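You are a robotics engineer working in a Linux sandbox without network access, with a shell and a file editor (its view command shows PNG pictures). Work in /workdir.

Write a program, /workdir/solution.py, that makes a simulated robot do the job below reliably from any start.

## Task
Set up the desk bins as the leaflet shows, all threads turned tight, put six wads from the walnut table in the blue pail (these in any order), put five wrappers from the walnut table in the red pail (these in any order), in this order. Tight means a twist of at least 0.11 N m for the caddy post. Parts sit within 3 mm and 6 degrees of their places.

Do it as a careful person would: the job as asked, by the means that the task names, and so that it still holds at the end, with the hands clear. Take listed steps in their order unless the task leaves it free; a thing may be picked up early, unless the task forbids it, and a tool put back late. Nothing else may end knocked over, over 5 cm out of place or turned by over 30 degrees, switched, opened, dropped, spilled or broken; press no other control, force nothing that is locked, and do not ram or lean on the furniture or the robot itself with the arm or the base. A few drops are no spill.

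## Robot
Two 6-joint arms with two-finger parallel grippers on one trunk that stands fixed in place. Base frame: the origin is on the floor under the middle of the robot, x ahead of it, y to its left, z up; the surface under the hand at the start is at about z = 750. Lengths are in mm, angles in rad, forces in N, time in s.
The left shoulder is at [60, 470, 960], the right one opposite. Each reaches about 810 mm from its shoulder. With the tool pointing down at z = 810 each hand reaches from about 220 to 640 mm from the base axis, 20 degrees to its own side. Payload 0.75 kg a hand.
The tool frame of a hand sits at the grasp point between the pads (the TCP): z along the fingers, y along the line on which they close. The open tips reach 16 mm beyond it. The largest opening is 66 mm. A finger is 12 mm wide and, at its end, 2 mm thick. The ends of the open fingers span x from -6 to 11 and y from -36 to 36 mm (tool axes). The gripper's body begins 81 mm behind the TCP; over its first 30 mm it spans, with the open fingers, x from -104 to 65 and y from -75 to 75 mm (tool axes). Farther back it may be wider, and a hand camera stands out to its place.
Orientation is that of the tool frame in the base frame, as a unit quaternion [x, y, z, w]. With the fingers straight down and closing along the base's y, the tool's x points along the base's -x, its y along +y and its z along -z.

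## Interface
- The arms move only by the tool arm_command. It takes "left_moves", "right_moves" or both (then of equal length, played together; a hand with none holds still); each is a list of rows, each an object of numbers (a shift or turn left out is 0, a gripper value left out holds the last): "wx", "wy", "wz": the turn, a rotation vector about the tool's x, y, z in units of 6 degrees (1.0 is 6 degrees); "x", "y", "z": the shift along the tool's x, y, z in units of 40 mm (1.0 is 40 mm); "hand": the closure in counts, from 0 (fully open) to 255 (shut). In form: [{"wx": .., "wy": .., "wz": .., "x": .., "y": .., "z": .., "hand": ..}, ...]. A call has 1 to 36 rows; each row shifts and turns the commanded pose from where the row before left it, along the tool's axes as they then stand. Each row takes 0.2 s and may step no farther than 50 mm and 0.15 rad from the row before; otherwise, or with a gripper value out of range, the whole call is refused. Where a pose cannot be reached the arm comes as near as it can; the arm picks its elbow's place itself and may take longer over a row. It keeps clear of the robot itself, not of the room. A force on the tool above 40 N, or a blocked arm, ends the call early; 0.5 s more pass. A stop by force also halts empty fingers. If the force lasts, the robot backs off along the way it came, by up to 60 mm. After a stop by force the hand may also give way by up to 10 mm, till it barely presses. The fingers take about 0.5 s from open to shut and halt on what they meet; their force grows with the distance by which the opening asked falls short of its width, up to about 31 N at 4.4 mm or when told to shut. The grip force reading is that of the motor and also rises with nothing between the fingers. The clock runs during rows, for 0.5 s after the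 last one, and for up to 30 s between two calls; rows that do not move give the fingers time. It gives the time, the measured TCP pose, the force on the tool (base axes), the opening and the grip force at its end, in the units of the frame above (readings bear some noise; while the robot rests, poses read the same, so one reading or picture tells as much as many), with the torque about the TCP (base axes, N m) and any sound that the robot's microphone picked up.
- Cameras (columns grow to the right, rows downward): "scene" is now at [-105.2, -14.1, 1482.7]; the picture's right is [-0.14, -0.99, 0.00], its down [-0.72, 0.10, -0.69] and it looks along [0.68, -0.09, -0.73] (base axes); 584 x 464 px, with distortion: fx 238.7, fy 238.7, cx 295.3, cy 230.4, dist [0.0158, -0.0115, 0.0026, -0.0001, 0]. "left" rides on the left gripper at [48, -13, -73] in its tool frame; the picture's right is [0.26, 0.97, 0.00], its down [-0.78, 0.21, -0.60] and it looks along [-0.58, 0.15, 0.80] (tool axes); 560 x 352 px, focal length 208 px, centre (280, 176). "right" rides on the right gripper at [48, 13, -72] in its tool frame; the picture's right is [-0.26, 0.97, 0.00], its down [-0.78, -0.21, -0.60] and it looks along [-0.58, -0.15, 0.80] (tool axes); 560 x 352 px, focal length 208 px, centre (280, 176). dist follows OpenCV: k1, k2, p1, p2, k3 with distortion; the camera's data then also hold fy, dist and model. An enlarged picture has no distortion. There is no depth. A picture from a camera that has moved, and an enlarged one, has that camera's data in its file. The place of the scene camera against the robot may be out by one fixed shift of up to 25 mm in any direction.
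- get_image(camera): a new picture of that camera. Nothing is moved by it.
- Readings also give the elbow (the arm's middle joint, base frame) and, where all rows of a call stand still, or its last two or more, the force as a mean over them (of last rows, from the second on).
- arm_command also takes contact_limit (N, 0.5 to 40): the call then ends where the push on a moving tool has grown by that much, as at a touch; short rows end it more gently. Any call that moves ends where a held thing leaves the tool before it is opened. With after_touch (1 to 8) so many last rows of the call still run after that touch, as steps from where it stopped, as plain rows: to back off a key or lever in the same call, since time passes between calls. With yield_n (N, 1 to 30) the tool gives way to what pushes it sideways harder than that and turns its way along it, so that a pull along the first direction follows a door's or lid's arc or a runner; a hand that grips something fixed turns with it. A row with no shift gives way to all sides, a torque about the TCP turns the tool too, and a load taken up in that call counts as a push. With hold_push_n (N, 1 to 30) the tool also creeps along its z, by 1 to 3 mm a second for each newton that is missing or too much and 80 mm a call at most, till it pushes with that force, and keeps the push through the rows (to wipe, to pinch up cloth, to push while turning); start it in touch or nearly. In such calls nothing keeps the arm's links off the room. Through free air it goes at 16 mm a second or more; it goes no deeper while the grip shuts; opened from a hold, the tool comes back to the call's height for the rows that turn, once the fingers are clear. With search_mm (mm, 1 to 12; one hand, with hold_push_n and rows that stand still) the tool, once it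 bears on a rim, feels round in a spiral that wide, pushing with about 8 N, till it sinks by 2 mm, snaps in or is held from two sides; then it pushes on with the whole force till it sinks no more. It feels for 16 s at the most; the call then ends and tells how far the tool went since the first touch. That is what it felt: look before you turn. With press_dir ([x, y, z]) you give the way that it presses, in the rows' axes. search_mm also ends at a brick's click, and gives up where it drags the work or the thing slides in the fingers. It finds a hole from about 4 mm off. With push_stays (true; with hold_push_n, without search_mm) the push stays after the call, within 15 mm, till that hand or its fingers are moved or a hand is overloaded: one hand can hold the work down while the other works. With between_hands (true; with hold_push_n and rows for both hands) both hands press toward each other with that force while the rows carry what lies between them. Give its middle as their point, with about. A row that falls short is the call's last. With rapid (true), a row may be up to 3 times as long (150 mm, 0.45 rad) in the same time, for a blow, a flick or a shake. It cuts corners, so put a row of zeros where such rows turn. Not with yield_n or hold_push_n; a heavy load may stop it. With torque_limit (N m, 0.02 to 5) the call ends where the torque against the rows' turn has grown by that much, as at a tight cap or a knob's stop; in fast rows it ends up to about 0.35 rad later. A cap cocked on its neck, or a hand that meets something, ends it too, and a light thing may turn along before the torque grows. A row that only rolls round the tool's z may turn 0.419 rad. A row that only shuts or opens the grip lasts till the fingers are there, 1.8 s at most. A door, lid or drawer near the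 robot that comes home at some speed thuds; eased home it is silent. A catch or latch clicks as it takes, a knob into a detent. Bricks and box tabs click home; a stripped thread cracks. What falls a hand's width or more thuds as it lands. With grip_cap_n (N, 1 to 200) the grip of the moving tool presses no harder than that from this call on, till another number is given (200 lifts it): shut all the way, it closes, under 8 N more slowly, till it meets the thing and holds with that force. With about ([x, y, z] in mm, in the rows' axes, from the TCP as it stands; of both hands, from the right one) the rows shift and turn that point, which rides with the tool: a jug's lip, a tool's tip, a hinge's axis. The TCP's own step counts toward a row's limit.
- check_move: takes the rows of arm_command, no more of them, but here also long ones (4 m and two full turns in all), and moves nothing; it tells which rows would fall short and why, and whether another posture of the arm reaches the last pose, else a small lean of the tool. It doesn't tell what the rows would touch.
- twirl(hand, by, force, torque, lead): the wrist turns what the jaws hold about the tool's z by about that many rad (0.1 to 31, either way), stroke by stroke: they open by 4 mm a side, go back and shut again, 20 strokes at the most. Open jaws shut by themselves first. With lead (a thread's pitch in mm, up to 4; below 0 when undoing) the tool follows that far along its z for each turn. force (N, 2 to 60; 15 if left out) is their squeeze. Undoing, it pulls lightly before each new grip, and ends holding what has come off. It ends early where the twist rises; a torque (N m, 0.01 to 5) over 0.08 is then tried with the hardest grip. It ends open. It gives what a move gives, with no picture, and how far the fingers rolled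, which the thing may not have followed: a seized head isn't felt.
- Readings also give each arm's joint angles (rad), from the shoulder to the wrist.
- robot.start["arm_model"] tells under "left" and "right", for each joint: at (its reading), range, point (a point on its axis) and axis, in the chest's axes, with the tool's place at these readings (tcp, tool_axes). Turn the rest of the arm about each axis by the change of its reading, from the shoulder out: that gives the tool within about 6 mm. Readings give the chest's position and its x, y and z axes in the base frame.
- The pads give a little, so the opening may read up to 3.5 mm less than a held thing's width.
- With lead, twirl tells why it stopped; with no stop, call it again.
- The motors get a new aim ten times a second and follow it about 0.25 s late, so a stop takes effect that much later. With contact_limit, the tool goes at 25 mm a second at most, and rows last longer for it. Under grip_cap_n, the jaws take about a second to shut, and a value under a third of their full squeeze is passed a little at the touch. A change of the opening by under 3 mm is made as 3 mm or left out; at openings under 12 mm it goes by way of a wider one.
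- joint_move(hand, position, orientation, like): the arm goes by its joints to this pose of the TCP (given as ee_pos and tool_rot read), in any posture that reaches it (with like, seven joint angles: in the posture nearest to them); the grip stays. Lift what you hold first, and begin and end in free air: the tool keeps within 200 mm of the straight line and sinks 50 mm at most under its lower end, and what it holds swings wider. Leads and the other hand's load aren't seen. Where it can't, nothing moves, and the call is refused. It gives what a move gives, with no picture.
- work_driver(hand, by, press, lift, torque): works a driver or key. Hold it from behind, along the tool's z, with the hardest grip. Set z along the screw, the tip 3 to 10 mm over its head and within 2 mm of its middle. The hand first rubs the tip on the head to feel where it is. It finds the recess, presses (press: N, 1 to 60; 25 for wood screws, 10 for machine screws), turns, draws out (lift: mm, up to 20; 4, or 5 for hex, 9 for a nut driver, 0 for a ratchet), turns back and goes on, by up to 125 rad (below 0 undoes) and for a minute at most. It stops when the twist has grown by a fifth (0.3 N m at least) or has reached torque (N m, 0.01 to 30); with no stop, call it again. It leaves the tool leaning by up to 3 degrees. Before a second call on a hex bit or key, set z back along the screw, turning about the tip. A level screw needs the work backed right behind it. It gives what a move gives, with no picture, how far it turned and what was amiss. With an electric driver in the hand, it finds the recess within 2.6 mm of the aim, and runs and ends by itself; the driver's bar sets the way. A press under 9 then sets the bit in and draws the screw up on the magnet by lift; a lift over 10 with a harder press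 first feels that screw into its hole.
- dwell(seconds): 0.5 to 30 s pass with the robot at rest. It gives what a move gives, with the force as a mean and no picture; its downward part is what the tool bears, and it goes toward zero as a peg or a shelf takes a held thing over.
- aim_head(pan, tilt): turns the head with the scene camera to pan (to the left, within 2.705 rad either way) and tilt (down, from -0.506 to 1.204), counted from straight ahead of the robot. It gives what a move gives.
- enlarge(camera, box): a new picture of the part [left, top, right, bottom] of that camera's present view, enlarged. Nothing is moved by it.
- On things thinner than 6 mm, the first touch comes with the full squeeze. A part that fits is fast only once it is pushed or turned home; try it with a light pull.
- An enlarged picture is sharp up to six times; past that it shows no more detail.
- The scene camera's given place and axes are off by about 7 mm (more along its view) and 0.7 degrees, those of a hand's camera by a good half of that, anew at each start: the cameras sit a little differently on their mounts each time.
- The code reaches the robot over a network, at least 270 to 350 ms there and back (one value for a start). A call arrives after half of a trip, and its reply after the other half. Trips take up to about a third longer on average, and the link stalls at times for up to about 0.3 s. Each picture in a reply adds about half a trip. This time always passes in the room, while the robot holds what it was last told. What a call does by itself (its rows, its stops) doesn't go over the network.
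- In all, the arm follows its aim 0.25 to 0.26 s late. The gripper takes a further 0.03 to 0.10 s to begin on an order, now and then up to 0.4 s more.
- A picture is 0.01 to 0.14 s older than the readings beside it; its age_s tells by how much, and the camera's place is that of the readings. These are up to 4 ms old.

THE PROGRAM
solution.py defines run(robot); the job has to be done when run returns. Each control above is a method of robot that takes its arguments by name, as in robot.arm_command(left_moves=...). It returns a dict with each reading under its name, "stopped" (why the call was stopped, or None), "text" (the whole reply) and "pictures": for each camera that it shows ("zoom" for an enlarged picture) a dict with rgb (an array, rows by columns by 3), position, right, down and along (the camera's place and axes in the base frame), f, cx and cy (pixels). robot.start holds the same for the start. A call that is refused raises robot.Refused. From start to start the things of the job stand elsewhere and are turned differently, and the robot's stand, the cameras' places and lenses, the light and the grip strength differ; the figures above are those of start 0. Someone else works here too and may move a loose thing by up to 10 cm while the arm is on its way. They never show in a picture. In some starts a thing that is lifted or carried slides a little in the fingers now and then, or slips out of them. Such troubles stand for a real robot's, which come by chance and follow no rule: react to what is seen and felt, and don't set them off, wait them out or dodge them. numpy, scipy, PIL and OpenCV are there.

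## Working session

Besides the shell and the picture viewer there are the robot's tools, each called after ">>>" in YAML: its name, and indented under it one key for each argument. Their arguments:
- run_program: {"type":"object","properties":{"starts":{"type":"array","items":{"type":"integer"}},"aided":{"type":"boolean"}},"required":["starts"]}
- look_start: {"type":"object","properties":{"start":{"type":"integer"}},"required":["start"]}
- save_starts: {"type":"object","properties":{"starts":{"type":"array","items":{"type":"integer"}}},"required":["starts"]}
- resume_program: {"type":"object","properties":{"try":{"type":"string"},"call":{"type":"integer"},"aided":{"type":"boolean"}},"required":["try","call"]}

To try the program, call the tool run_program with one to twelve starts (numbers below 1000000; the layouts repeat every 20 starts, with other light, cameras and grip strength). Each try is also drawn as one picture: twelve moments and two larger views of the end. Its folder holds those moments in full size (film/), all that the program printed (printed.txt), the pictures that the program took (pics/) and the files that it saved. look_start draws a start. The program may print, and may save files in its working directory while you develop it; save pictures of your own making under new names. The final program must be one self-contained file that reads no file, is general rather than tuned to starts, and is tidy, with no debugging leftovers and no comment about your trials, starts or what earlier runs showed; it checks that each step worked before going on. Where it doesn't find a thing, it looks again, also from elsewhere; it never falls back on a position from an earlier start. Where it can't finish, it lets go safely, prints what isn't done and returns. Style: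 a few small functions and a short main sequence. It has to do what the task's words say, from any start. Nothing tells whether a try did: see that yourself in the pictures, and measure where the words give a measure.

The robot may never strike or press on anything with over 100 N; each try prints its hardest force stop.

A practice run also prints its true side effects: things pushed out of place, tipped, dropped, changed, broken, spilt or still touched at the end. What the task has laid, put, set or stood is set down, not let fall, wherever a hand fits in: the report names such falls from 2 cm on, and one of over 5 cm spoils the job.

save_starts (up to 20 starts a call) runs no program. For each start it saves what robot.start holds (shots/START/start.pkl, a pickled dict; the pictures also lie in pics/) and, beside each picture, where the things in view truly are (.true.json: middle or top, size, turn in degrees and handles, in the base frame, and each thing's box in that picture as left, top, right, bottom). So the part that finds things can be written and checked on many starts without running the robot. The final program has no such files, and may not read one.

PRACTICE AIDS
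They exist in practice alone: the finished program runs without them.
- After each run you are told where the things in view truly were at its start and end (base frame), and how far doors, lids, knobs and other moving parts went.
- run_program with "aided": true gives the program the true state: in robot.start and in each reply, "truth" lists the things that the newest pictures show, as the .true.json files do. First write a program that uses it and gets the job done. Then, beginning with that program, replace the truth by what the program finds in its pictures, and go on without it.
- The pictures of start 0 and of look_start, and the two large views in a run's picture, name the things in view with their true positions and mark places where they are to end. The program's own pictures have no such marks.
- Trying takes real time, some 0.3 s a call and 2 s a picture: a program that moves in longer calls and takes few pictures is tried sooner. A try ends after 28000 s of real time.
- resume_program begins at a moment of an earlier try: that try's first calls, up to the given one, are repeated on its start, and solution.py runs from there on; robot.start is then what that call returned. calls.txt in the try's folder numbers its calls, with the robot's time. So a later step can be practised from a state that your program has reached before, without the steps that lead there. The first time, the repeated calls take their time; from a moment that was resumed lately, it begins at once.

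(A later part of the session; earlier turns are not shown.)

View /workdir/runs/097_start205/film.png

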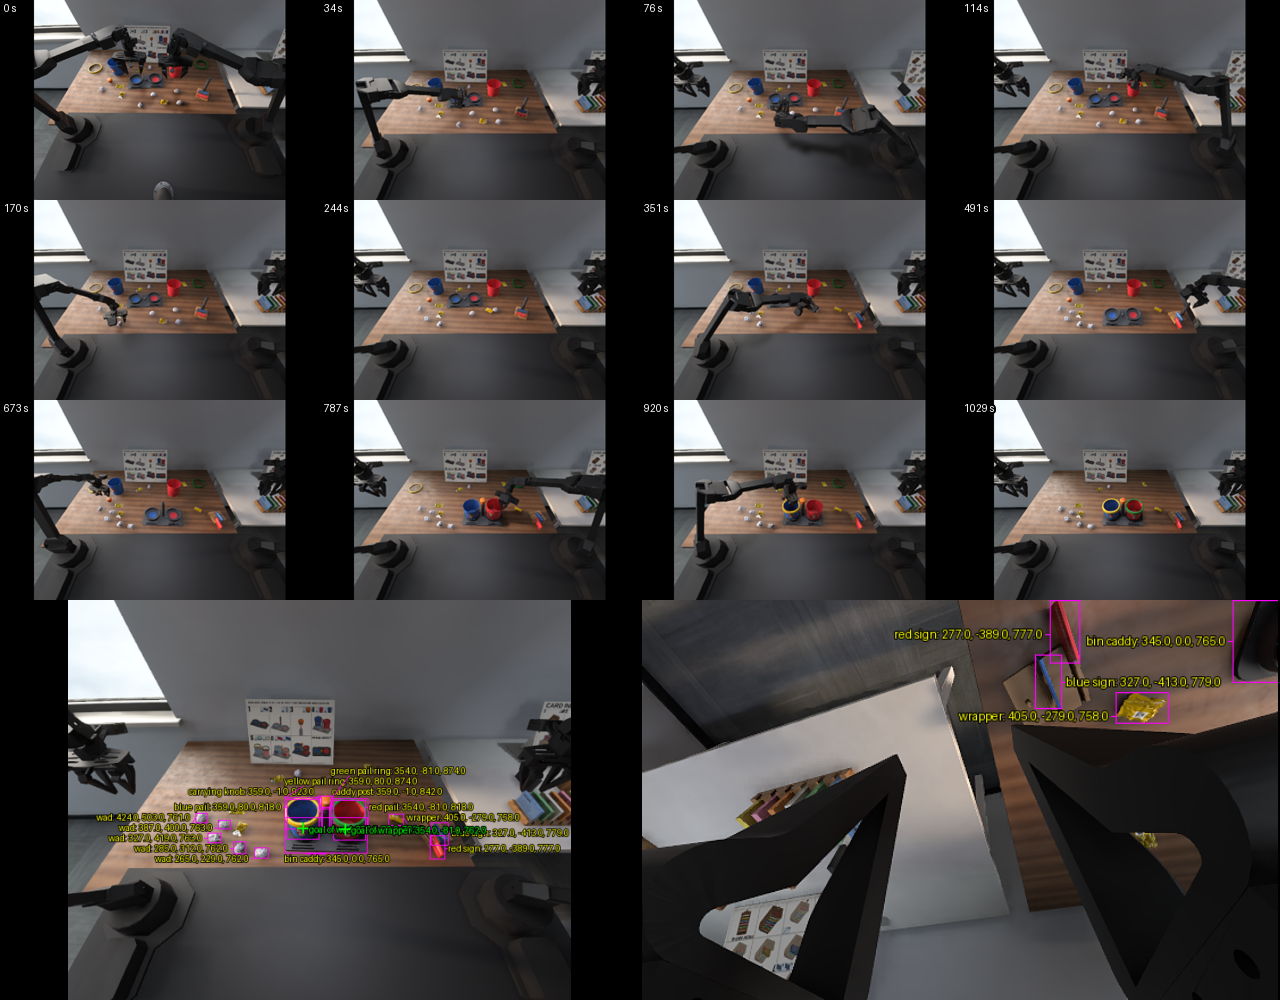

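```bash
cd /workdir && cat src/50_bench.py src/60_routes.py
```

```text
# ---------------------------------------------------------------- what is where on the table

LOOSE = (BLUE_PAIL, RED_PAIL, YELLOW_RING, GREEN_RING, KNOB, RED_SIGN, BLUE_SIGN, POST)
IN_RACK = {BLUE_SIGN: slide(z=RACK_FLOOR), RED_SIGN: slide(0, -35, RACK_FLOOR)}


class Bench:
    """The robot, and the poses of all things as they were last seen."""

    def __init__(self, robot):
        self.robot = robot
        self.left, self.right = self.arms = Arm(robot, 'left'), Arm(robot, 'right')
        self.poses, self.mounted = {}, set()
        self.wide = self.map = None
        self.decoys = []  # places where the table only looks like litter to the scene camera
        self.failures, self.chance = 0, np.random.default_rng(0)
        self.leaflet = np.array([[TABLE_X[1], -100], [TABLE_X[1], 100], [TABLE_X[1] + 50, 0]])

    def vary(self, spread, count):
        """Random numbers that grow with the failures of the present step, so that no try repeats the last."""
        return self.chance.normal(0, spread * min(self.failures, 3), count)

    def aim_head(self):
        self.robot.aim_head(pan=0, tilt=0.85)
        picture = self.robot.get_image(camera='scene')['pictures']['scene']
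        self.wide = View(picture, camera_pose(picture))

    def scene_view(self, picture):
        view = View(picture, self.wide.pose)
        for arm in self.arms:
            arm.hide(view, whole_arm=True)
        return view

    def look(self, points, margin=4):
        """An enlarged view of these points from the scene camera."""
        return self.scene_view(zoom(self.robot, 'scene', self.wide, self.wide.project(points), margin))

    def overview(self):
        pixels = self.wide.project(block(TABLE_X, TABLE_Y, (TABLE, TABLE + 20)))
        (left, top), (right, bottom) = np.clip([pixels.min(0), pixels.max(0)], 0, self.wide.rgb.shape[1::-1])
        cuts = np.linspace(left, right, 4)
        tiles = [zoom(self.robot, 'scene', self.wide, np.array([[a, top - 6], [b, bottom]]), 3) for a, b in zip(cuts, cuts[1:])]
        return self.scene_view(stitch(tiles))

    def place_caddy(self, pose):
        self.poses[CADDY] = on_table(*pose[:2, 3], yaw_of(pose))
        self.poses.update({part: self.poses[CADDY] @ SEATS[part] for part in self.mounted})

    def shape(self, part):
        """The part as it shows now."""
        if part is CADDY:
            return assembly(self.mounted)
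        if RING_OF.get(part) in self.mounted:
            part_to_ring = inverse(SEATS[part]) @ SEATS[RING_OF[part]]
            pieces = part.pieces + [piece.moved(part_to_ring) for piece in RING_OF[part].pieces]
            return replace(part, pieces=pieces, sunk=hidden_foot(part))
        return replace(part, sunk=hidden_foot(part)) if part in self.mounted else part

    def find_caddy(self, view, spread=ON_TABLE):
        """The caddy's pose: near where it was, or else where its blue and its red side show."""
        shape = self.shape(CADDY)
        sides = (blobs(view, view.mask(part.colour), TABLE + (75 if part in self.mounted else PLATE), 900) for part in PAILS)
        guesses = [on_table(*(blue + red)[:2] / 2, np.arctan2(*(red - blue)[1::-1])) @ slide(y=-WELL_Y)
                   for blue, red in itertools.product(*sides) if abs(np.linalg.norm((red - blue)[:2]) - 2 * WELL_X) < 25]
        best, best_share = None, 0.4
        for guess in (self.poses.get(CADDY), search(view, shape, guesses, 20)[1]):
            if guess is not None and best_share < 0.6:
                pose, share = fit([(self.look(apply(guess, shape.corners)), shape)], guess, spread, (10, 7, 4, 2) * 2 + (1.2, 1.2))
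                if share > best_share:
                    best, best_share = pose, share
        if best is None:
            raise Trouble('the caddy is not to be seen')
        return best

    def find(self, part, view):
        """The pose of a loose part wherever the view shows it; or None."""
        lift = RACK_FLOOR if part.sunk else 0
        seeds = blobs(view, view.mask(part.colour), TABLE + lift + (part.height + part.sunk) / 2, 250)
        if part is POST and BLUE_SIGN in self.poses:
            seeds = np.vstack([seeds, apply(self.poses[BLUE_SIGN], [0, 35, 0])])
        seeds = seeds[depth_in(self.leaflet, seeds[:, :2]) < 30]  # the leaflet has drawings of the parts
        seeds = [seed for seed in seeds if TABLE_X[0] < seed[0] < TABLE_X[1] and TABLE_Y[0] < seed[1] < TABLE_Y[1]]
        found = [search(view, part, [on_table(*seed[:2], yaw, lift) for yaw in part.yaws], part.radius + 20) for seed in seeds]
        if part in IN_RACK and RACK in self.poses:  # a pale sign may give no patch
            found.append((0.3, self.poses[RACK] @ IN_RACK[part]))
        least = 0.45 - 0.07 * min(self.failures, 4)  # a hand's camera will check a doubtful match
        right, left = self.map.sides if self.map else TABLE_Y
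        for _, guess in sorted((hit for hit in found if hit[0] > 0.25), key=lambda hit: (not right < hit[1][1, 3] < left, -hit[0])):
            pose, share = fit([(view, part)], guess, ON_TABLE)
            if least - 0.15 < share < 0.55:
                pose, share = fit([(self.look(apply(pose, part.corners), 8), part)], pose, ON_TABLE)
            if share > least:
                return pose
        return None

    def survey(self):
        """Looks at the whole table and finds the loose parts and the litter anew, but for what an arm hides."""
        view = self.overview()
        caddy = self.find_caddy(view)
        self.poses = {part: pose for part, pose in self.poses.items() if part not in (self.left.load, self.right.load)
                      and (part in (CADDY, RACK) or (view.silhouette(part, pose) & view.hidden).any())}
        self.place_caddy(caddy)
        self.note_parts(view)
        for sign, slot in IN_RACK.items():
            if sign in self.poses and sign not in self.mounted:
                self.poses[RACK] = self.poses[sign] @ inverse(slot)
        if BLUE_SIGN not in self.poses and RED_SIGN in self.poses and RED_SIGN not in self.mounted:
            self.poses[BLUE_SIGN] = self.poses[RACK] @ IN_RACK[BLUE_SIGN]  # hidden behind the red one
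        self.map = TableMap(view, TABLE_X, TABLE_Y, self.poses, whole_table=True)
        self.leaflet = cv2.convexHull(np.vstack([self.leaflet, self.map.leaflet()]).astype(np.float32))[:, 0]
        self.note_litter(self.map, self.decoys)

    def note_parts(self, view):
        """Seeks the loose parts that are missing; each known part's colours are first taken out of the view."""
        missing = [part for part in LOOSE if part not in (*self.poses, *self.mounted, self.left.load, self.right.load)]
        for part in (*self.kit(), *missing):
            pose = self.poses[part] if part in self.poses else self.find(part, view)
            if pose is not None and part is not RACK:
                self.poses[part] = pose
                area = cv2.dilate(view.silhouette(part, pose, above=part.sunk), disc(5))
                for colour in {piece.colour for piece in part.pieces}:
                    view.mask(colour)[area > 0] = 0

    def note_litter(self, table_map, passed_over=()):
        known = [*passed_over, *(self.poses[piece] for piece in self.litter('wad', 'wrapper'))]
        for name, pose in table_map.litter(self.leaflet):
            if TABLE_X[0] < pose[0, 3] < TABLE_X[1] - 60 and all(distance(pose, other) > 38 for other in known):
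                self.poses[scrap(name)] = pose

    def kit(self):
        return {part: pose for part, pose in self.poses.items() if part in (CADDY, RACK, *LOOSE)}

    def room(self, changes=()):
        """The room as it is, or with some things elsewhere or, for None, gone."""
        changes = dict(changes)
        if CADDY in changes:
            changes.update({part: None if changes[CADDY] is None else changes[CADDY] @ SEATS[part] for part in self.mounted})
        return Room({part: pose for part, pose in {**self.poses, **changes}.items() if pose is not None}, self.leaflet)

    def arm_for(self, part):
        return self.left if part in (KNOB, BLUE_PAIL, YELLOW_RING) or part.name == 'wad' else self.right

    def litter(self, *names):
        return [part for part in self.poses if part.name in names]


# ---------------------------------------------------------------- keeping clear

PLATFORM_X, PLATFORM_TOP = 210.0, 835.0
SHOULDERS = [(60, y, 0, 58, TABLE, 1040) for y in (-470, 470)]


def box_points(*spans):
    points = block(*(np.linspace(a, b, 2 + int((b - a) / 25)) for a, b in spans))
    return points[((points == points.min(0)) | (points == points.max(0))).any(1)]


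HAND_POINTS = np.vstack([box_points(*box) for box in HAND_BOXES])


class Room:
    """The table, the robot's platform and shoulders, the leaflet and the things on the table."""

    def __init__(self, poses, leaflet):
        tubes = [(*apply(pose, [x, y, 0])[:2], middle, half, pose[2, 3] + bottom, pose[2, 3] + top)
                 for part, pose in poses.items() for x, y, middle, half, bottom, top in part.tubes]
        for a, b in zip(leaflet, np.roll(leaflet, 1, 0)):
            tubes += [(x + 12, y, 0, 15, TABLE, TABLE + 330) for x, y in np.linspace(a, b, 2 + int(np.linalg.norm(b - a) / 18))[1:]]
        self.tubes = np.array(tubes + SHOULDERS, np.float32)

    def gaps(self, points, enough=40, table=TABLE):
        """The distance of each point from the nearest thing, as far as it is below enough."""
        x, y, z = np.moveaxis(points.astype(np.float32), -1, 0)
        platform = np.maximum(0.9 * (x - PLATFORM_X) + 0.4 * (z - TABLE), z - PLATFORM_TOP)
        gaps = np.minimum(np.minimum(z - table, platform), enough)
        least, most = points.min((0, 1), initial=1e4), points.max((0, 1), initial=-1e4)
        for middle_x, middle_y, middle, half, bottom, top in self.tubes:
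            span = middle + half + enough
            if not (least[0] - span < middle_x < most[0] + span and least[1] - span < middle_y < most[1] + span):
                continue
            near = (abs(x - middle_x) < span) & (abs(y - middle_y) < span) & (z < top + enough)
            beside = abs(np.hypot(x[near] - middle_x, y[near] - middle_y) - middle) - half
            above = np.maximum(z[near] - top, bottom - z[near])
            gap = np.hypot(np.maximum(beside, 0), np.maximum(above, 0)) + np.minimum(np.maximum(beside, above), 0)
            gaps[near] = np.minimum(gaps[near], gap)
        return gaps

    def clearance(self, arm, angles, opening, load=None, enough=40):
        """For each row of joint angles, how near the hand, the forearm and the load's points come to anything."""
        frames = arm.true_frames(np.reshape(angles, (-1, 6)))
        tip = np.vstack([finger_points(opening, 1), finger_points(opening, -1), np.empty((0, 3)) if load is None else load])
        forearm = apply(frames[2], block((0,), (0,), np.linspace(120, FOREARM, 5)))
        return np.min([self.gaps(apply(frames[-1], tip), enough, TABLE - 10).min(1),
                       self.gaps(apply(frames[-1], HAND_POINTS), enough + 4).min(1) - 4,
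                       self.gaps(forearm, enough + 50).min(1) - 50], 0)


def load_points(arm):
    if arm.load is None:
        return None
    corners = arm.load.corners
    return apply(arm.load_pose, corners[::1 + len(corners) // 80])


def way_out(arm, pose, height, outreach):
    """Joint angles that lead from a pose straight up to this height, and then in to this distance from the shoulder."""
    top, outward = slide(z=max(height - pose[2, 3], 0)) @ pose, (pose - arm.shoulder)[:2, 3]
    inner = slide(*outward * min(outreach / np.linalg.norm(outward) - 1, 0)) @ top
    return np.vstack([arm.line(pose, top), arm.line(top, inner)])


def route(room, arm, goal, margin):
    """The lowest way up, over and down to the goal's joint angles that keeps clear, else the clearest."""
    start, end = arm.pose, arm.true_frames(goal)[-1]
    if np.linalg.norm((start - end)[:3, 3]) < 25 and abs(goal - arm.angles).max() < 0.25:
        return [goal]
    at_ends = room.clearance(arm, [arm.angles, goal], arm.opening, load_points(arm), margin)
    options = []
    for height, outreach in itertools.product(min(start[2, 3], end[2, 3]) + np.arange(0, 360, 20), (np.inf, 560)):
        up, down = way_out(arm, start, height, outreach), way_out(arm, end, height, outreach)[::-1]
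        over = np.linspace(up[-1], down[0], 2 + int(abs(down[0] - up[-1]).max() / 0.05))
        path = np.vstack([up, over, down])
        needed = np.repeat([0.7 * at_ends[0] - 1, margin - 1, 0.7 * at_ends[1] - 1], [len(up), len(over), len(down)])
        gaps = room.clearance(arm, path, arm.opening, load_points(arm), margin)
        if leeway(path).min() > -0.15 and abs(path[:, 5]).max() < HIGHEST[5] + 0.08:
            if (gaps >= needed).all():
                return path
            options.append(((gaps - np.minimum(needed, 8)).min(), path))
    spare, path = max(options, key=lambda option: option[0], default=(-99, None))
    if spare < -4:
        raise Trouble(f'the {arm.side} arm has no clear way')
    return path


def travel(bench, arm, goal, *onward, margin=22):
    """Takes the hand, and what it holds, to these joint angles, and straight on through any further ones."""
    if onward or abs(goal - arm.angles).max() > 0.02:
        stopped = arm.follow([*route(bench.room(), arm, goal, margin), *onward], 30 if arm.load in LOOSE else 42)
        if stopped:
            raise Trouble(f'the {arm.side} arm was stopped: {stopped}')


def park(bench, but=None):
    """Takes the empty hands out of the scene camera's sight."""
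    for arm in bench.arms:
        if arm is not but and not arm.load and abs(arm.home - arm.angles).max() > 0.05:
            travel(bench, arm, arm.home)
            arm.rest_at(arm.home)


# ---------------------------------------------------------------- looking about

LOOKOUTS = on_table(*np.transpose([(520, 0), (340, 290), (340, -290), (600, 280), (600, -280),
                                   (360, 540), (360, -540), (620, 540), (620, -540)]))


def look_round(bench):
    park(bench)
    bench.survey()


def views_onto(bench, arm, place, most_slant, ranges, margin):
    """Joint angles, drawn at random, that show this place to the hand's camera."""
    bearing, slant, roll, away = bench.chance.uniform(
        (-np.pi, 0, -np.pi, ranges[0]), (np.pi, most_slant, np.pi, ranges[1]), (2500, 4)).T
    tools = (place @ spin(Z, bearing) @ spin(Y, slant) @ slide(z=away) @ DOWN @ spin(Z, roll)
             @ spin(Y, 20 * DEG) @ slide(*-arm.mount[:3, 3]))
    angles = arm.angles_for(tools)
    good = (leeway(angles) > 0.1) & (abs(angles[:, 3]) < 1.3) & (tools[:, 2, 2] < -0.5) & (tools[:, 1, 3] * arm.sign > -200)
    angles = angles[good][:300]
    return angles[bench.room().clearance(arm, angles, 66, enough=margin + 1) > margin]


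def hover_over(bench, place, ranges):
    """Brings the nearer hand's camera over a place; gives that arm, or None if it does not get there."""
    arm = min(bench.arms, key=lambda arm: distance(arm.shoulder, place))
    angles = views_onto(bench, arm, place, 35 * DEG, ranges, 35)
    if not len(angles):
        return None
    park(bench, but=arm)
    travel(bench, arm, angles[distance(arm.true_frames(angles)[-1] @ arm.mount, place).argmin()])
    return arm


def look_down_on(bench, place):
    """Seeks litter and missing parts round a place with the nearer hand's camera."""
    arm = hover_over(bench, place, (300, 380))
    if arm:
        view, span = arm.look(apply(place, circle(170, 0))), np.array([-190, 190])
        bench.note_parts(view)
        bench.note_litter(TableMap(view, place[0, 3] + span, place[1, 3] + span, bench.kit(), whole_table=True))


def look_for(bench, part):
    """Seeks a part from all the lookouts, once the scene camera has missed it twice."""
    for lookout in LOOKOUTS if bench.failures else ():
        look_down_on(bench, lookout)
        if part in bench.poses:
            return
    raise Trouble(f'the {part.name} is not to be seen')


# ---------------------------------------------------------------- calibrating the arms

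def viewpoints(bench, arm, count, margin):
    """Joint angles that show the caddy to the hand's camera, as unlike each other and the earlier ones as may be."""
    angles = views_onto(bench, arm, bench.poses[CADDY], 58 * DEG, (190, 380), margin)
    chosen = [sighting[0] for sighting in arm.sightings] or [arm.home]
    for _ in range(min(count, len(angles))):
        unlike = np.linalg.norm((angles[:, None] - chosen) * [1.5, 1.5, 1.5, 1.2, 1.2, 0.5], axis=2).min(1)
        chosen.append(angles[unlike.argmax()])
    return sorted(chosen[max(len(arm.sightings), 1):], key=lambda angles: angles[5])


def sight_caddy(bench, arm):
    """Finds the caddy in the hand's camera, and refits the arm's errors so that it lies where the scene camera saw it."""
    caddy, rough = bench.poses[CADDY], len(arm.sightings) < 3
    view = arm.look(apply(caddy, block((-150, 150), (-74, 74), (0, 30)) * (1.35 if rough else 1.05)))
    guess = search(view, CADDY, [caddy @ spin(Z, turn * DEG) for turn in (-6, 0, 6)], 70)[1] if rough else caddy
    pose, share = fit([(view, CADDY)], guess, FREE, (14, 8, 4, 2, 1.2, 1.2) if rough else (6, 4, 2, 1.2, 1.2))
    if share > 0.6 and distance(pose, caddy) < (25 if arm.sightings else 50):
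        arm.sightings.append((arm.angles, inverse(view.pose) @ pose, caddy))
        arm.calibrate()


def calibrate(bench, arm, sightings, margin):
    """Shows the caddy to the hand's camera till the arm has so many sightings of it."""
    for _ in range(5):
        if len(arm.sightings) >= sightings:
            return
        caddy, before = bench.poses[CADDY], (list(arm.sightings), arm.error)
        for angles in viewpoints(bench, arm, sightings + 1 - len(arm.sightings), margin):
            travel(bench, arm, angles, margin=margin - 10)
            sight_caddy(bench, arm)
        look_round(bench)
        if distance(bench.poses[CADDY], caddy) > 3:  # someone has moved it meanwhile
            arm.sightings, arm.error = before
    raise Trouble(f"the {arm.side} hand's camera does not find the caddy")


def get_ready(bench):
    for arm in bench.arms:
        start = arm.pose
        arm.follow(np.vstack([arm.line(start, slide(z=max(1040 - start[2, 3], 0)) @ start), arm.home]))
        arm.rest_at(arm.home)
    bench.aim_head()
    seen = bench.find_caddy(bench.overview(), FREE)
    bench.place_caddy(seen)
    bench.wide.pose = bench.poses[CADDY] @ inverse(seen) @ bench.wide.pose
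    bench.survey()
    for arm in bench.arms:
        arm.find_fingers()


def calibrate_arms(bench, sightings, margin):
    """Calibrates both arms; what they then share of an offset is the scene camera's, and is taken out of all that is known."""
    for arm in bench.arms:
        calibrate(bench, arm, sightings, margin)
    offset = (bench.left.error[6:8] + bench.right.error[6:8]) / 2
    back = slide(*-offset)
    bench.wide.pose, bench.leaflet = back @ bench.wide.pose, bench.leaflet - offset
    bench.poses = {part: back @ pose for part, pose in bench.poses.items()}
    for arm in bench.arms:
        arm.error[6:8] -= offset
        arm.sightings = [(angles, seen, back @ true) for angles, seen, true in arm.sightings]
```

```bash
cd /workdir && grep "fit post" runs/097_start205/trace.txt | head -8 | sed -E 's/array\([^)]*\)//g' | cut -c1-120; cat dev/pdata.py; grep checkpoint runs/097_start205/trace.txt | head
```

```text
[15]   fit post <[748.2 235.3 758. ] y-0.0 t0.0> d [ 0.7 -0.3 -0.  -0.  -0.  -0. ] share 0.32
[16]   fit post <[ 232.4 -107.3  758. ] y0.0 t0.0> d [ 1.5  1.5 -0.  -0.  -0.   0. ] share 0.34
[17]   fit post <[214.1 132.9 758. ] y0.0 t0.0> d [-1.   1.4  0.   0.  -0.   0. ] share 0.34
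[18]   fit post <[294.1  53.7 758. ] y0.0 t0.0> d [ 3.7 -1.2 -0.  -0.  -0.   0. ] share 0.29
[19]   fit post <[ 415.2 -324.1  758. ] y-0.0 t0.0> d [ 0.2 -0.2  0.  -0.  -0.  -0. ] share 0.28
[49]   fit post <[746.1 237.4 758. ] y-0.0 t0.0> d [ 0.9 -1.1 -0.   0.  -0.  -0. ] share 0.29
[50]   fit post <[214.3 133.7 758. ] y0.0 t0.0> d [-0.8  2.1  0.   0.  -0.   0. ] share 0.39
[67]   fit post <[747.9 234.9 758. ] y0.0 t0.0> d [ 1.  -1.8  0.   0.   0.   0. ] share 0.33
import sys,glob,re,os,pickle,numpy as np,cv2
os.chdir('/tmp');sys.path.insert(0,'/workdir');import solution as S;os.chdir('/workdir')
class U(pickle.Unpickler):
    def persistent_load(s,i): return S.NAMES[i[1]] if i[0]=='n' else None if i[0]=='r' else S.scrap(i[1])
def state(run,n):
    d=U(open(f'runs/{run}/state{n}.pkl','rb')).load();b=S.Bench.__new__(S.Bench);arms=[]
    for x in d.pop('arms'):
        a=S.Arm.__new__(S.Arm);vars(a).update(x);arms.append(a)
    vars(b).update(d);b.left,b.right=b.arms=tuple(arms);return b
def pic(run,c):
    calls=[int(l.split()[0]) for l in open(f'runs/{run}/calls.txt') if 'enlarge' in l]
    P=sorted(glob.glob(f'runs/{run}/pics/*_zoom.png'),key=lambda f:int(os.path.basename(f).split('_')[0]))
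    calls=calls[len(calls)-len(P):]
    return cv2.imread(P[calls.index(c)])[:,:,::-1].copy()
def views(run,n):
    V,guess,a,k=pickle.load(open(f'runs/{run}/fit{n:04d}.pkl','rb'));out=[]
    for j,(pose,f,c,h) in enumerate(V):
        v=S.View(dict(rgb=pic(run,n-len(V)+1+j),f=f,cx=c[0]+.5,cy=c[1]+.5),pose);v.hidden=cv2.imdecode(h,0);out.append(v)
    return out,guess
def posts(pats):
    for f in sorted(sum((glob.glob(f'runs/{p}*/trace.txt') for p in pats),[])):
        T=open(f).read();run=f.split('/')[1]
        m=re.search(r'checkpoint calibrate the arms finely (\d+)',T)
        if not m: continue
        b=state(run,m[1]);T=T[m.end():T.find('STEP set the caddy')]
        if 'put_in right' not in T: continue
        T=T[T.index('put_in right'):]
        ns=sorted({int(x) for x in re.findall(r'\[(\d+)\]\s+fit post',T)});res=re.findall(r'is_down post (\w+) ',T)
        yield run,b,ns,res
class Q: n=0;truth=None
S.SPY=Q;S.log=lambda *a:None
import json
def picture(run,c):
    calls=[int(l.split()[0]) for l in open(f'runs/{run}/calls.txt') if 'enlarge' in l]
    P=sorted(glob.glob(f'runs/{run}/pics/*_zoom.png'),key=lambda f:int(os.path.basename(f).split('_')[0]))
    f=P[calls[len(calls)-len(P):].index(c)];j=json.load(open(f[:-3]+'json'));j['rgb']=cv2.imread(f)[:,:,::-1].copy();return j
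def handview(run,c,arm,opening=66):
    p=picture(run,c);arm.opening=opening
    arm.angles=S.joint_angles(S.inverse(arm.shoulder)@S.camera_pose(p)@S.inverse(arm.given_mount))
    return arm.hide(S.View(p,arm.pose@S.nudged(arm.mount,arm.error[11:])))
def overview(run,b,c):
    """c: call of the first tile"""
    return S.View(S.stitch([picture(run,c+k) for k in range(3)]),b.wide['pose'])
[31] checkpoint find the things 31
[88] checkpoint calibrate the arms 88
[147] checkpoint trouble 147
[205] checkpoint trouble 205
[261] checkpoint bring the caddy within reach 261
[301] checkpoint calibrate the arms finely 301
[301] checkpoint trouble 301
[404] checkpoint screw the post tight 404
[408] checkpoint set the caddy straight 408
[436] checkpoint snap the knob on 436
```

```bash
cd /workdir && grep -n "RACK\b\|RACK_FLOOR\|^POST" src/20_shapes.py src/7*.py src/8*.py src/30*.py | cut -c1-200; grep -n "fit \(post\|blue sign\|red sign\)" runs/097_start205/trace.txt | sed -E 's/array\([^)]*\)//g' | cut -c1-120 | sed -n 1,60p; W=520 python3 dev/pic.py 097_start205:19,15,16 3
```

```text
src/20_shapes.py:104:POST = Part('post', [Piece('grey', lathe((10.9, 0), (10.9, 139))), Piece('grey', lathe((6, 139), (6, 151)))],
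src/20_shapes.py:112:RACK = Part('rack', [Piece('any', block((-52, 52), (-52, 58), (0, 29)))],
src/20_shapes.py:114:RACK_FLOOR = 8.0
src/75_caddy.py:43:        in_way = [part for part, pose in bench.poses.items() if part is not CADDY and part is not RACK and not part.sunk
9:[15]   fit post <[748.2 235.3 758. ] y-0.0 t0.0> d [ 0.7 -0.3 -0.  -0.  -0.  -0. ] share 0.32
10:[16]   fit post <[ 232.4 -107.3  758. ] y0.0 t0.0> d [ 1.5  1.5 -0.  -0.  -0.   0. ] share 0.34
11:[17]   fit post <[214.1 132.9 758. ] y0.0 t0.0> d [-1.   1.4  0.   0.  -0.   0. ] share 0.34
12:[18]   fit post <[294.1  53.7 758. ] y0.0 t0.0> d [ 3.7 -1.2 -0.  -0.  -0.   0. ] share 0.29
13:[19]   fit post <[ 415.2 -324.1  758. ] y-0.0 t0.0> d [ 0.2 -0.2  0.  -0.  -0.  -0. ] share 0.28
37:[49]   fit post <[746.1 237.4 758. ] y-0.0 t0.0> d [ 0.9 -1.1 -0.   0.  -0.  -0. ] share 0.29
38:[50]   fit post <[214.3 133.7 758. ] y0.0 t0.0> d [-0.8  2.1  0.   0.  -0.   0. ] share 0.39
53:[67]   fit post <[747.9 234.9 758. ] y0.0 t0.0> d [ 1.  -1.8  0.   0.   0.   0. ] share 0.33
54:[68]   fit post <[ 232.3 -109.   758. ] y0.0 t0.0> d [ 1.4 -0.1  0.   0.  -0.   0. ] share 0.31
55:[69]   fit post <[216.4 130.7 758. ] y-0.0 t0.0> d [-0.5  0.6 -0.  -0.  -0.  -0. ] share 0.36
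56:[70]   fit post <[293.7  53.5 758. ] y0.0 t0.0> d [ 2.5  0.9  0.   0.  -0.   0. ] share 0.28
57:[71]   fit post <[ 415.2 -324.   758. ] y-0.0 t0.0> d [ 0.  -0.1  0.  -0.  -0.  -0. ] share 0.29
65:[82]   fit post <[747.4 235.6 758. ] y-0.0 t0.0> d [ 1.1 -1.5 -0.   0.   0.  -0. ] share 0.26
66:[83]   fit post <[ 232.3 -109.1  758. ] y0.0 t0.0> d [ 1.4 -0.1 -0.  -0.   0.   0. ] share 0.37
67:[84]   fit post <[214.6 133.4 758. ] y0.0 t0.0> d [-0.5  1.9  0.  -0.  -0.   0. ] share 0.33
68:[85]   fit post <[292.5  52.6 758. ] y0.0 t0.0> d [ 1.8 -1.9  0.   0.  -0.   0. ] share 0.31
69:[86]   fit post <[599.1 104.4 758. ] y-0.0 t0.0> d [-5.8 -2.6  0.   0.   0.  -0. ] share 0.30
70:[87]   fit post <[ 415.2 -324.   758. ] y-0.0 t0.0> d [ 0.2 -0.2  0.  -0.  -0.  -0. ] share 0.27
71:[88]   fit post <[ 415.2 -324.   758. ] y-0.0 t0.0> d [ 0.2 -0.2  0.  -0.  -0.  -0. ] share 0.27
75:[93]   fit blue sign <[ 380.2 -300.6  758. ] y-112.4 t0.0> d [-0.2  0.4  0.  -0.   0.  -0. ] share 1.00
76:[94]   fit post <[746.4 244.7 758. ] y0.0 t0.0> d [0.2 0.1 0.  0.  0.  0. ] share 0.28
77:[95]   fit post <[230.6 -99.4 758. ] y0.0 t0.0> d [ 1.6  0.1  0.   0.  -0.   0. ] share 0.36
78:[96]   fit post <[211.2 143.9 758. ] y-0.0 t0.0> d [-1.2  1.9 -0.  -0.   0.  -0. ] share 0.40
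79:[97]   fit post <[292.2  63.3 758. ] y0.0 t0.0> d [ 3.8 -1.4 -0.  -0.   0.   0. ] share 0.29
80:[98]   fit post <[ 413.4 -314.4  758. ] y-0.0 t0.0> d [ 0.2 -0.2  0.  -0.  -0.  -0. ] share 0.28
81:[99]   fit post <[ 413.4 -314.4  758. ] y-0.0 t0.0> d [ 0.2 -0.2  0.  -0.  -0.  -0. ] share 0.28
82:[100]   fit post <[537.9 102.3 758. ] y-0.0 t0.0> d [-0.2  0.  -0.  -0.  -0.  -0. ] share 0.30
83:[101]   fit post <[314.  -91.5 758. ] y-0.0 t0.0> d [ 0.6  0.6  0.   0.  -0.  -0. ] share 0.34
170:[154]   fit blue sign <[ 380.2 -300.6  758. ] y-112.4 t0.0> d [-0.2  0.3  0.  -0.   0.  -0.4] share 1.00
171:[155]   fit post <[746.  245.2 758. ] y-0.0 t0.0> d [ 1.3 -1.1 -0.  -0.  -0.  -0. ] share 0.26
172:[156]   fit post <[252.6 339.8 758. ] y0.0 t0.0> d [ 0.8 -0.4  0.   0.  -0.   0. ] share 0.30
173:[157]   fit post <[289.   62.3 758. ] y-0.0 t0.0> d [ 0.6 -1.7  0.   0.   0.  -0. ] share 0.29
174:[158]   fit post <[629.2 125.8 758. ] y0.0 t0.0> d [ 1.2  0.9 -0.  -0.  -0.   0. ] share 0.30
175:[159]   fit post <[ 413.4 -314.4  758. ] y-0.0 t0.0> d [ 0.2 -0.3  0.  -0.  -0.  -0. ] share 0.27
176:[160]   fit post <[ 413.4 -314.4  758. ] y-0.0 t0.0> d [ 0.2 -0.3  0.  -0.  -0.  -0. ] share 0.28
177:[161]   fit post <[253.3 271.7 758. ] y-0.0 t0.0> d [-2.5 -2.2  0.   0.   0.  -0. ] share 0.32
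178:[162]   fit post <[314.8 -81.6 758. ] y-0.0 t0.0> d [-0.2  0.5  0.  -0.   0.  -0. ] share 0.35
180:[167]   fit blue sign <[ 380.2 -300.6  758. ] y-112.4 t0.0> d [-0.2  0.4  0.  -0.   0.  -0.3] share 1.00
181:[168]   fit post <[747.4 244.7 758. ] y0.0 t0.0> d [1.1 0.5 0.  0.  0.  0. ] share 0.26
182:[169]   fit post <[251.9 341.6 758. ] y-0.0 t0.0> d [ 1.   0.8 -0.   0.   0.  -0. ] share 0.26
183:[170]   fit post <[292.1  63.3 758. ] y0.0 t0.0> d [ 3.6 -0.4  0.   0.   0.   0. ] share 0.30
184:[171]   fit post <[ 413.4 -314.4  758. ] y-0.0 t0.0> d [ 0.1 -0.4  0.  -0.  -0.  -0. ] share 0.29
185:[172]   fit post <[ 413.3 -314.4  758. ] y-0.0 t0.0> d [ 0.1 -0.3  0.  -0.  -0.  -0. ] share 0.28
186:[173]   fit post <[618.1 122.  758. ] y0.0 t0.0> d [-2.5 -0.2  0.  -0.  -0.   0. ] share 0.31
187:[174]   fit post <[253.6 272.2 758. ] y-0.0 t0.0> d [-2.3 -1.7  0.   0.   0.  -0. ] share 0.29
188:[175]   fit post <[314.8 -81.5 758. ] y-0.0 t0.0> d [-8.2  2.3  0.  -0.  -0.  -0. ] share 0.33
248:[212]   fit post <[705.9 233.8 758. ] y-0.0 t0.0> d [ 0.6 -1.1  0.   0.   0.  -0. ] share 0.35
315:[261]   fit post <[717.7 237.  758. ] y0.0 t0.0> d [ 2.6 -1.   0.   0.   0.   0. ] share 0.34
332:[278]   fit post <[746.1 245.3 758. ] y-0.0 t0.0> d [ 2.  -1.1  0.  -0.  -0.  -0. ] share 0.25
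333:[279]   fit post <[199.5 188.7 758. ] y-0.0 t0.0> d [ 1.7  0.  -0.   0.  -0.  -0. ] share 0.26
334:[280]   fit post <[253.4 272.  758. ] y-0.0 t0.0> d [-2.5 -1.7 -0.   0.   0.  -0. ] share 0.32
349:[297]   fit post <[744.9 246.1 758. ] y0.0 t0.0> d [ 0.4 -0.7  0.   0.   0.   0. ] share 0.26
350:[298]   fit post <[251.1 341.3 758. ] y-0.0 t0.0> d [ 0.   0.2 -0.   0.   0.  -0. ] share 0.30
351:[299]   fit post <[198.  192.1 758. ] y-0.0 t0.0> d [ 0.2  1.7  0.  -0.  -0.  -0. ] share 0.31
352:[300]   fit post <[253.4 271.9 758. ] y-0.0 t0.0> d [-2.7 -1.8 -0.  -0.  -0.  -0. ] share 0.28
353:[301]   fit post <[645.7 118.  758. ] y-0.0 t0.0> d [-0.8 -0.2  0.   0.   0.   0. ] share 0.17
362:[306]   fit post <[745.7 247.6 758. ] y-0.0 t0.0> d [ 1.8 -1.4 -0.   0.   0.  -0. ] share 0.36
363:[307]   fit post <[198.6 190.5 758. ] y0.0 t0.0> d [-4.5 -3.6  0.  -0.  -0.   0. ] share 0.35
364:[308]   fit post <[252.3 342.1 758. ] y-0.0 t0.0> d [ 0.6 -0.4  0.   0.   0.  -0. ] share 0.26
369:[310]   fit post <[ 354.8 -440.3  758. ] y-0.0 t0.0> d [ 0.7  0.2  0.   0.   0.  -0. ] share 0.93
```

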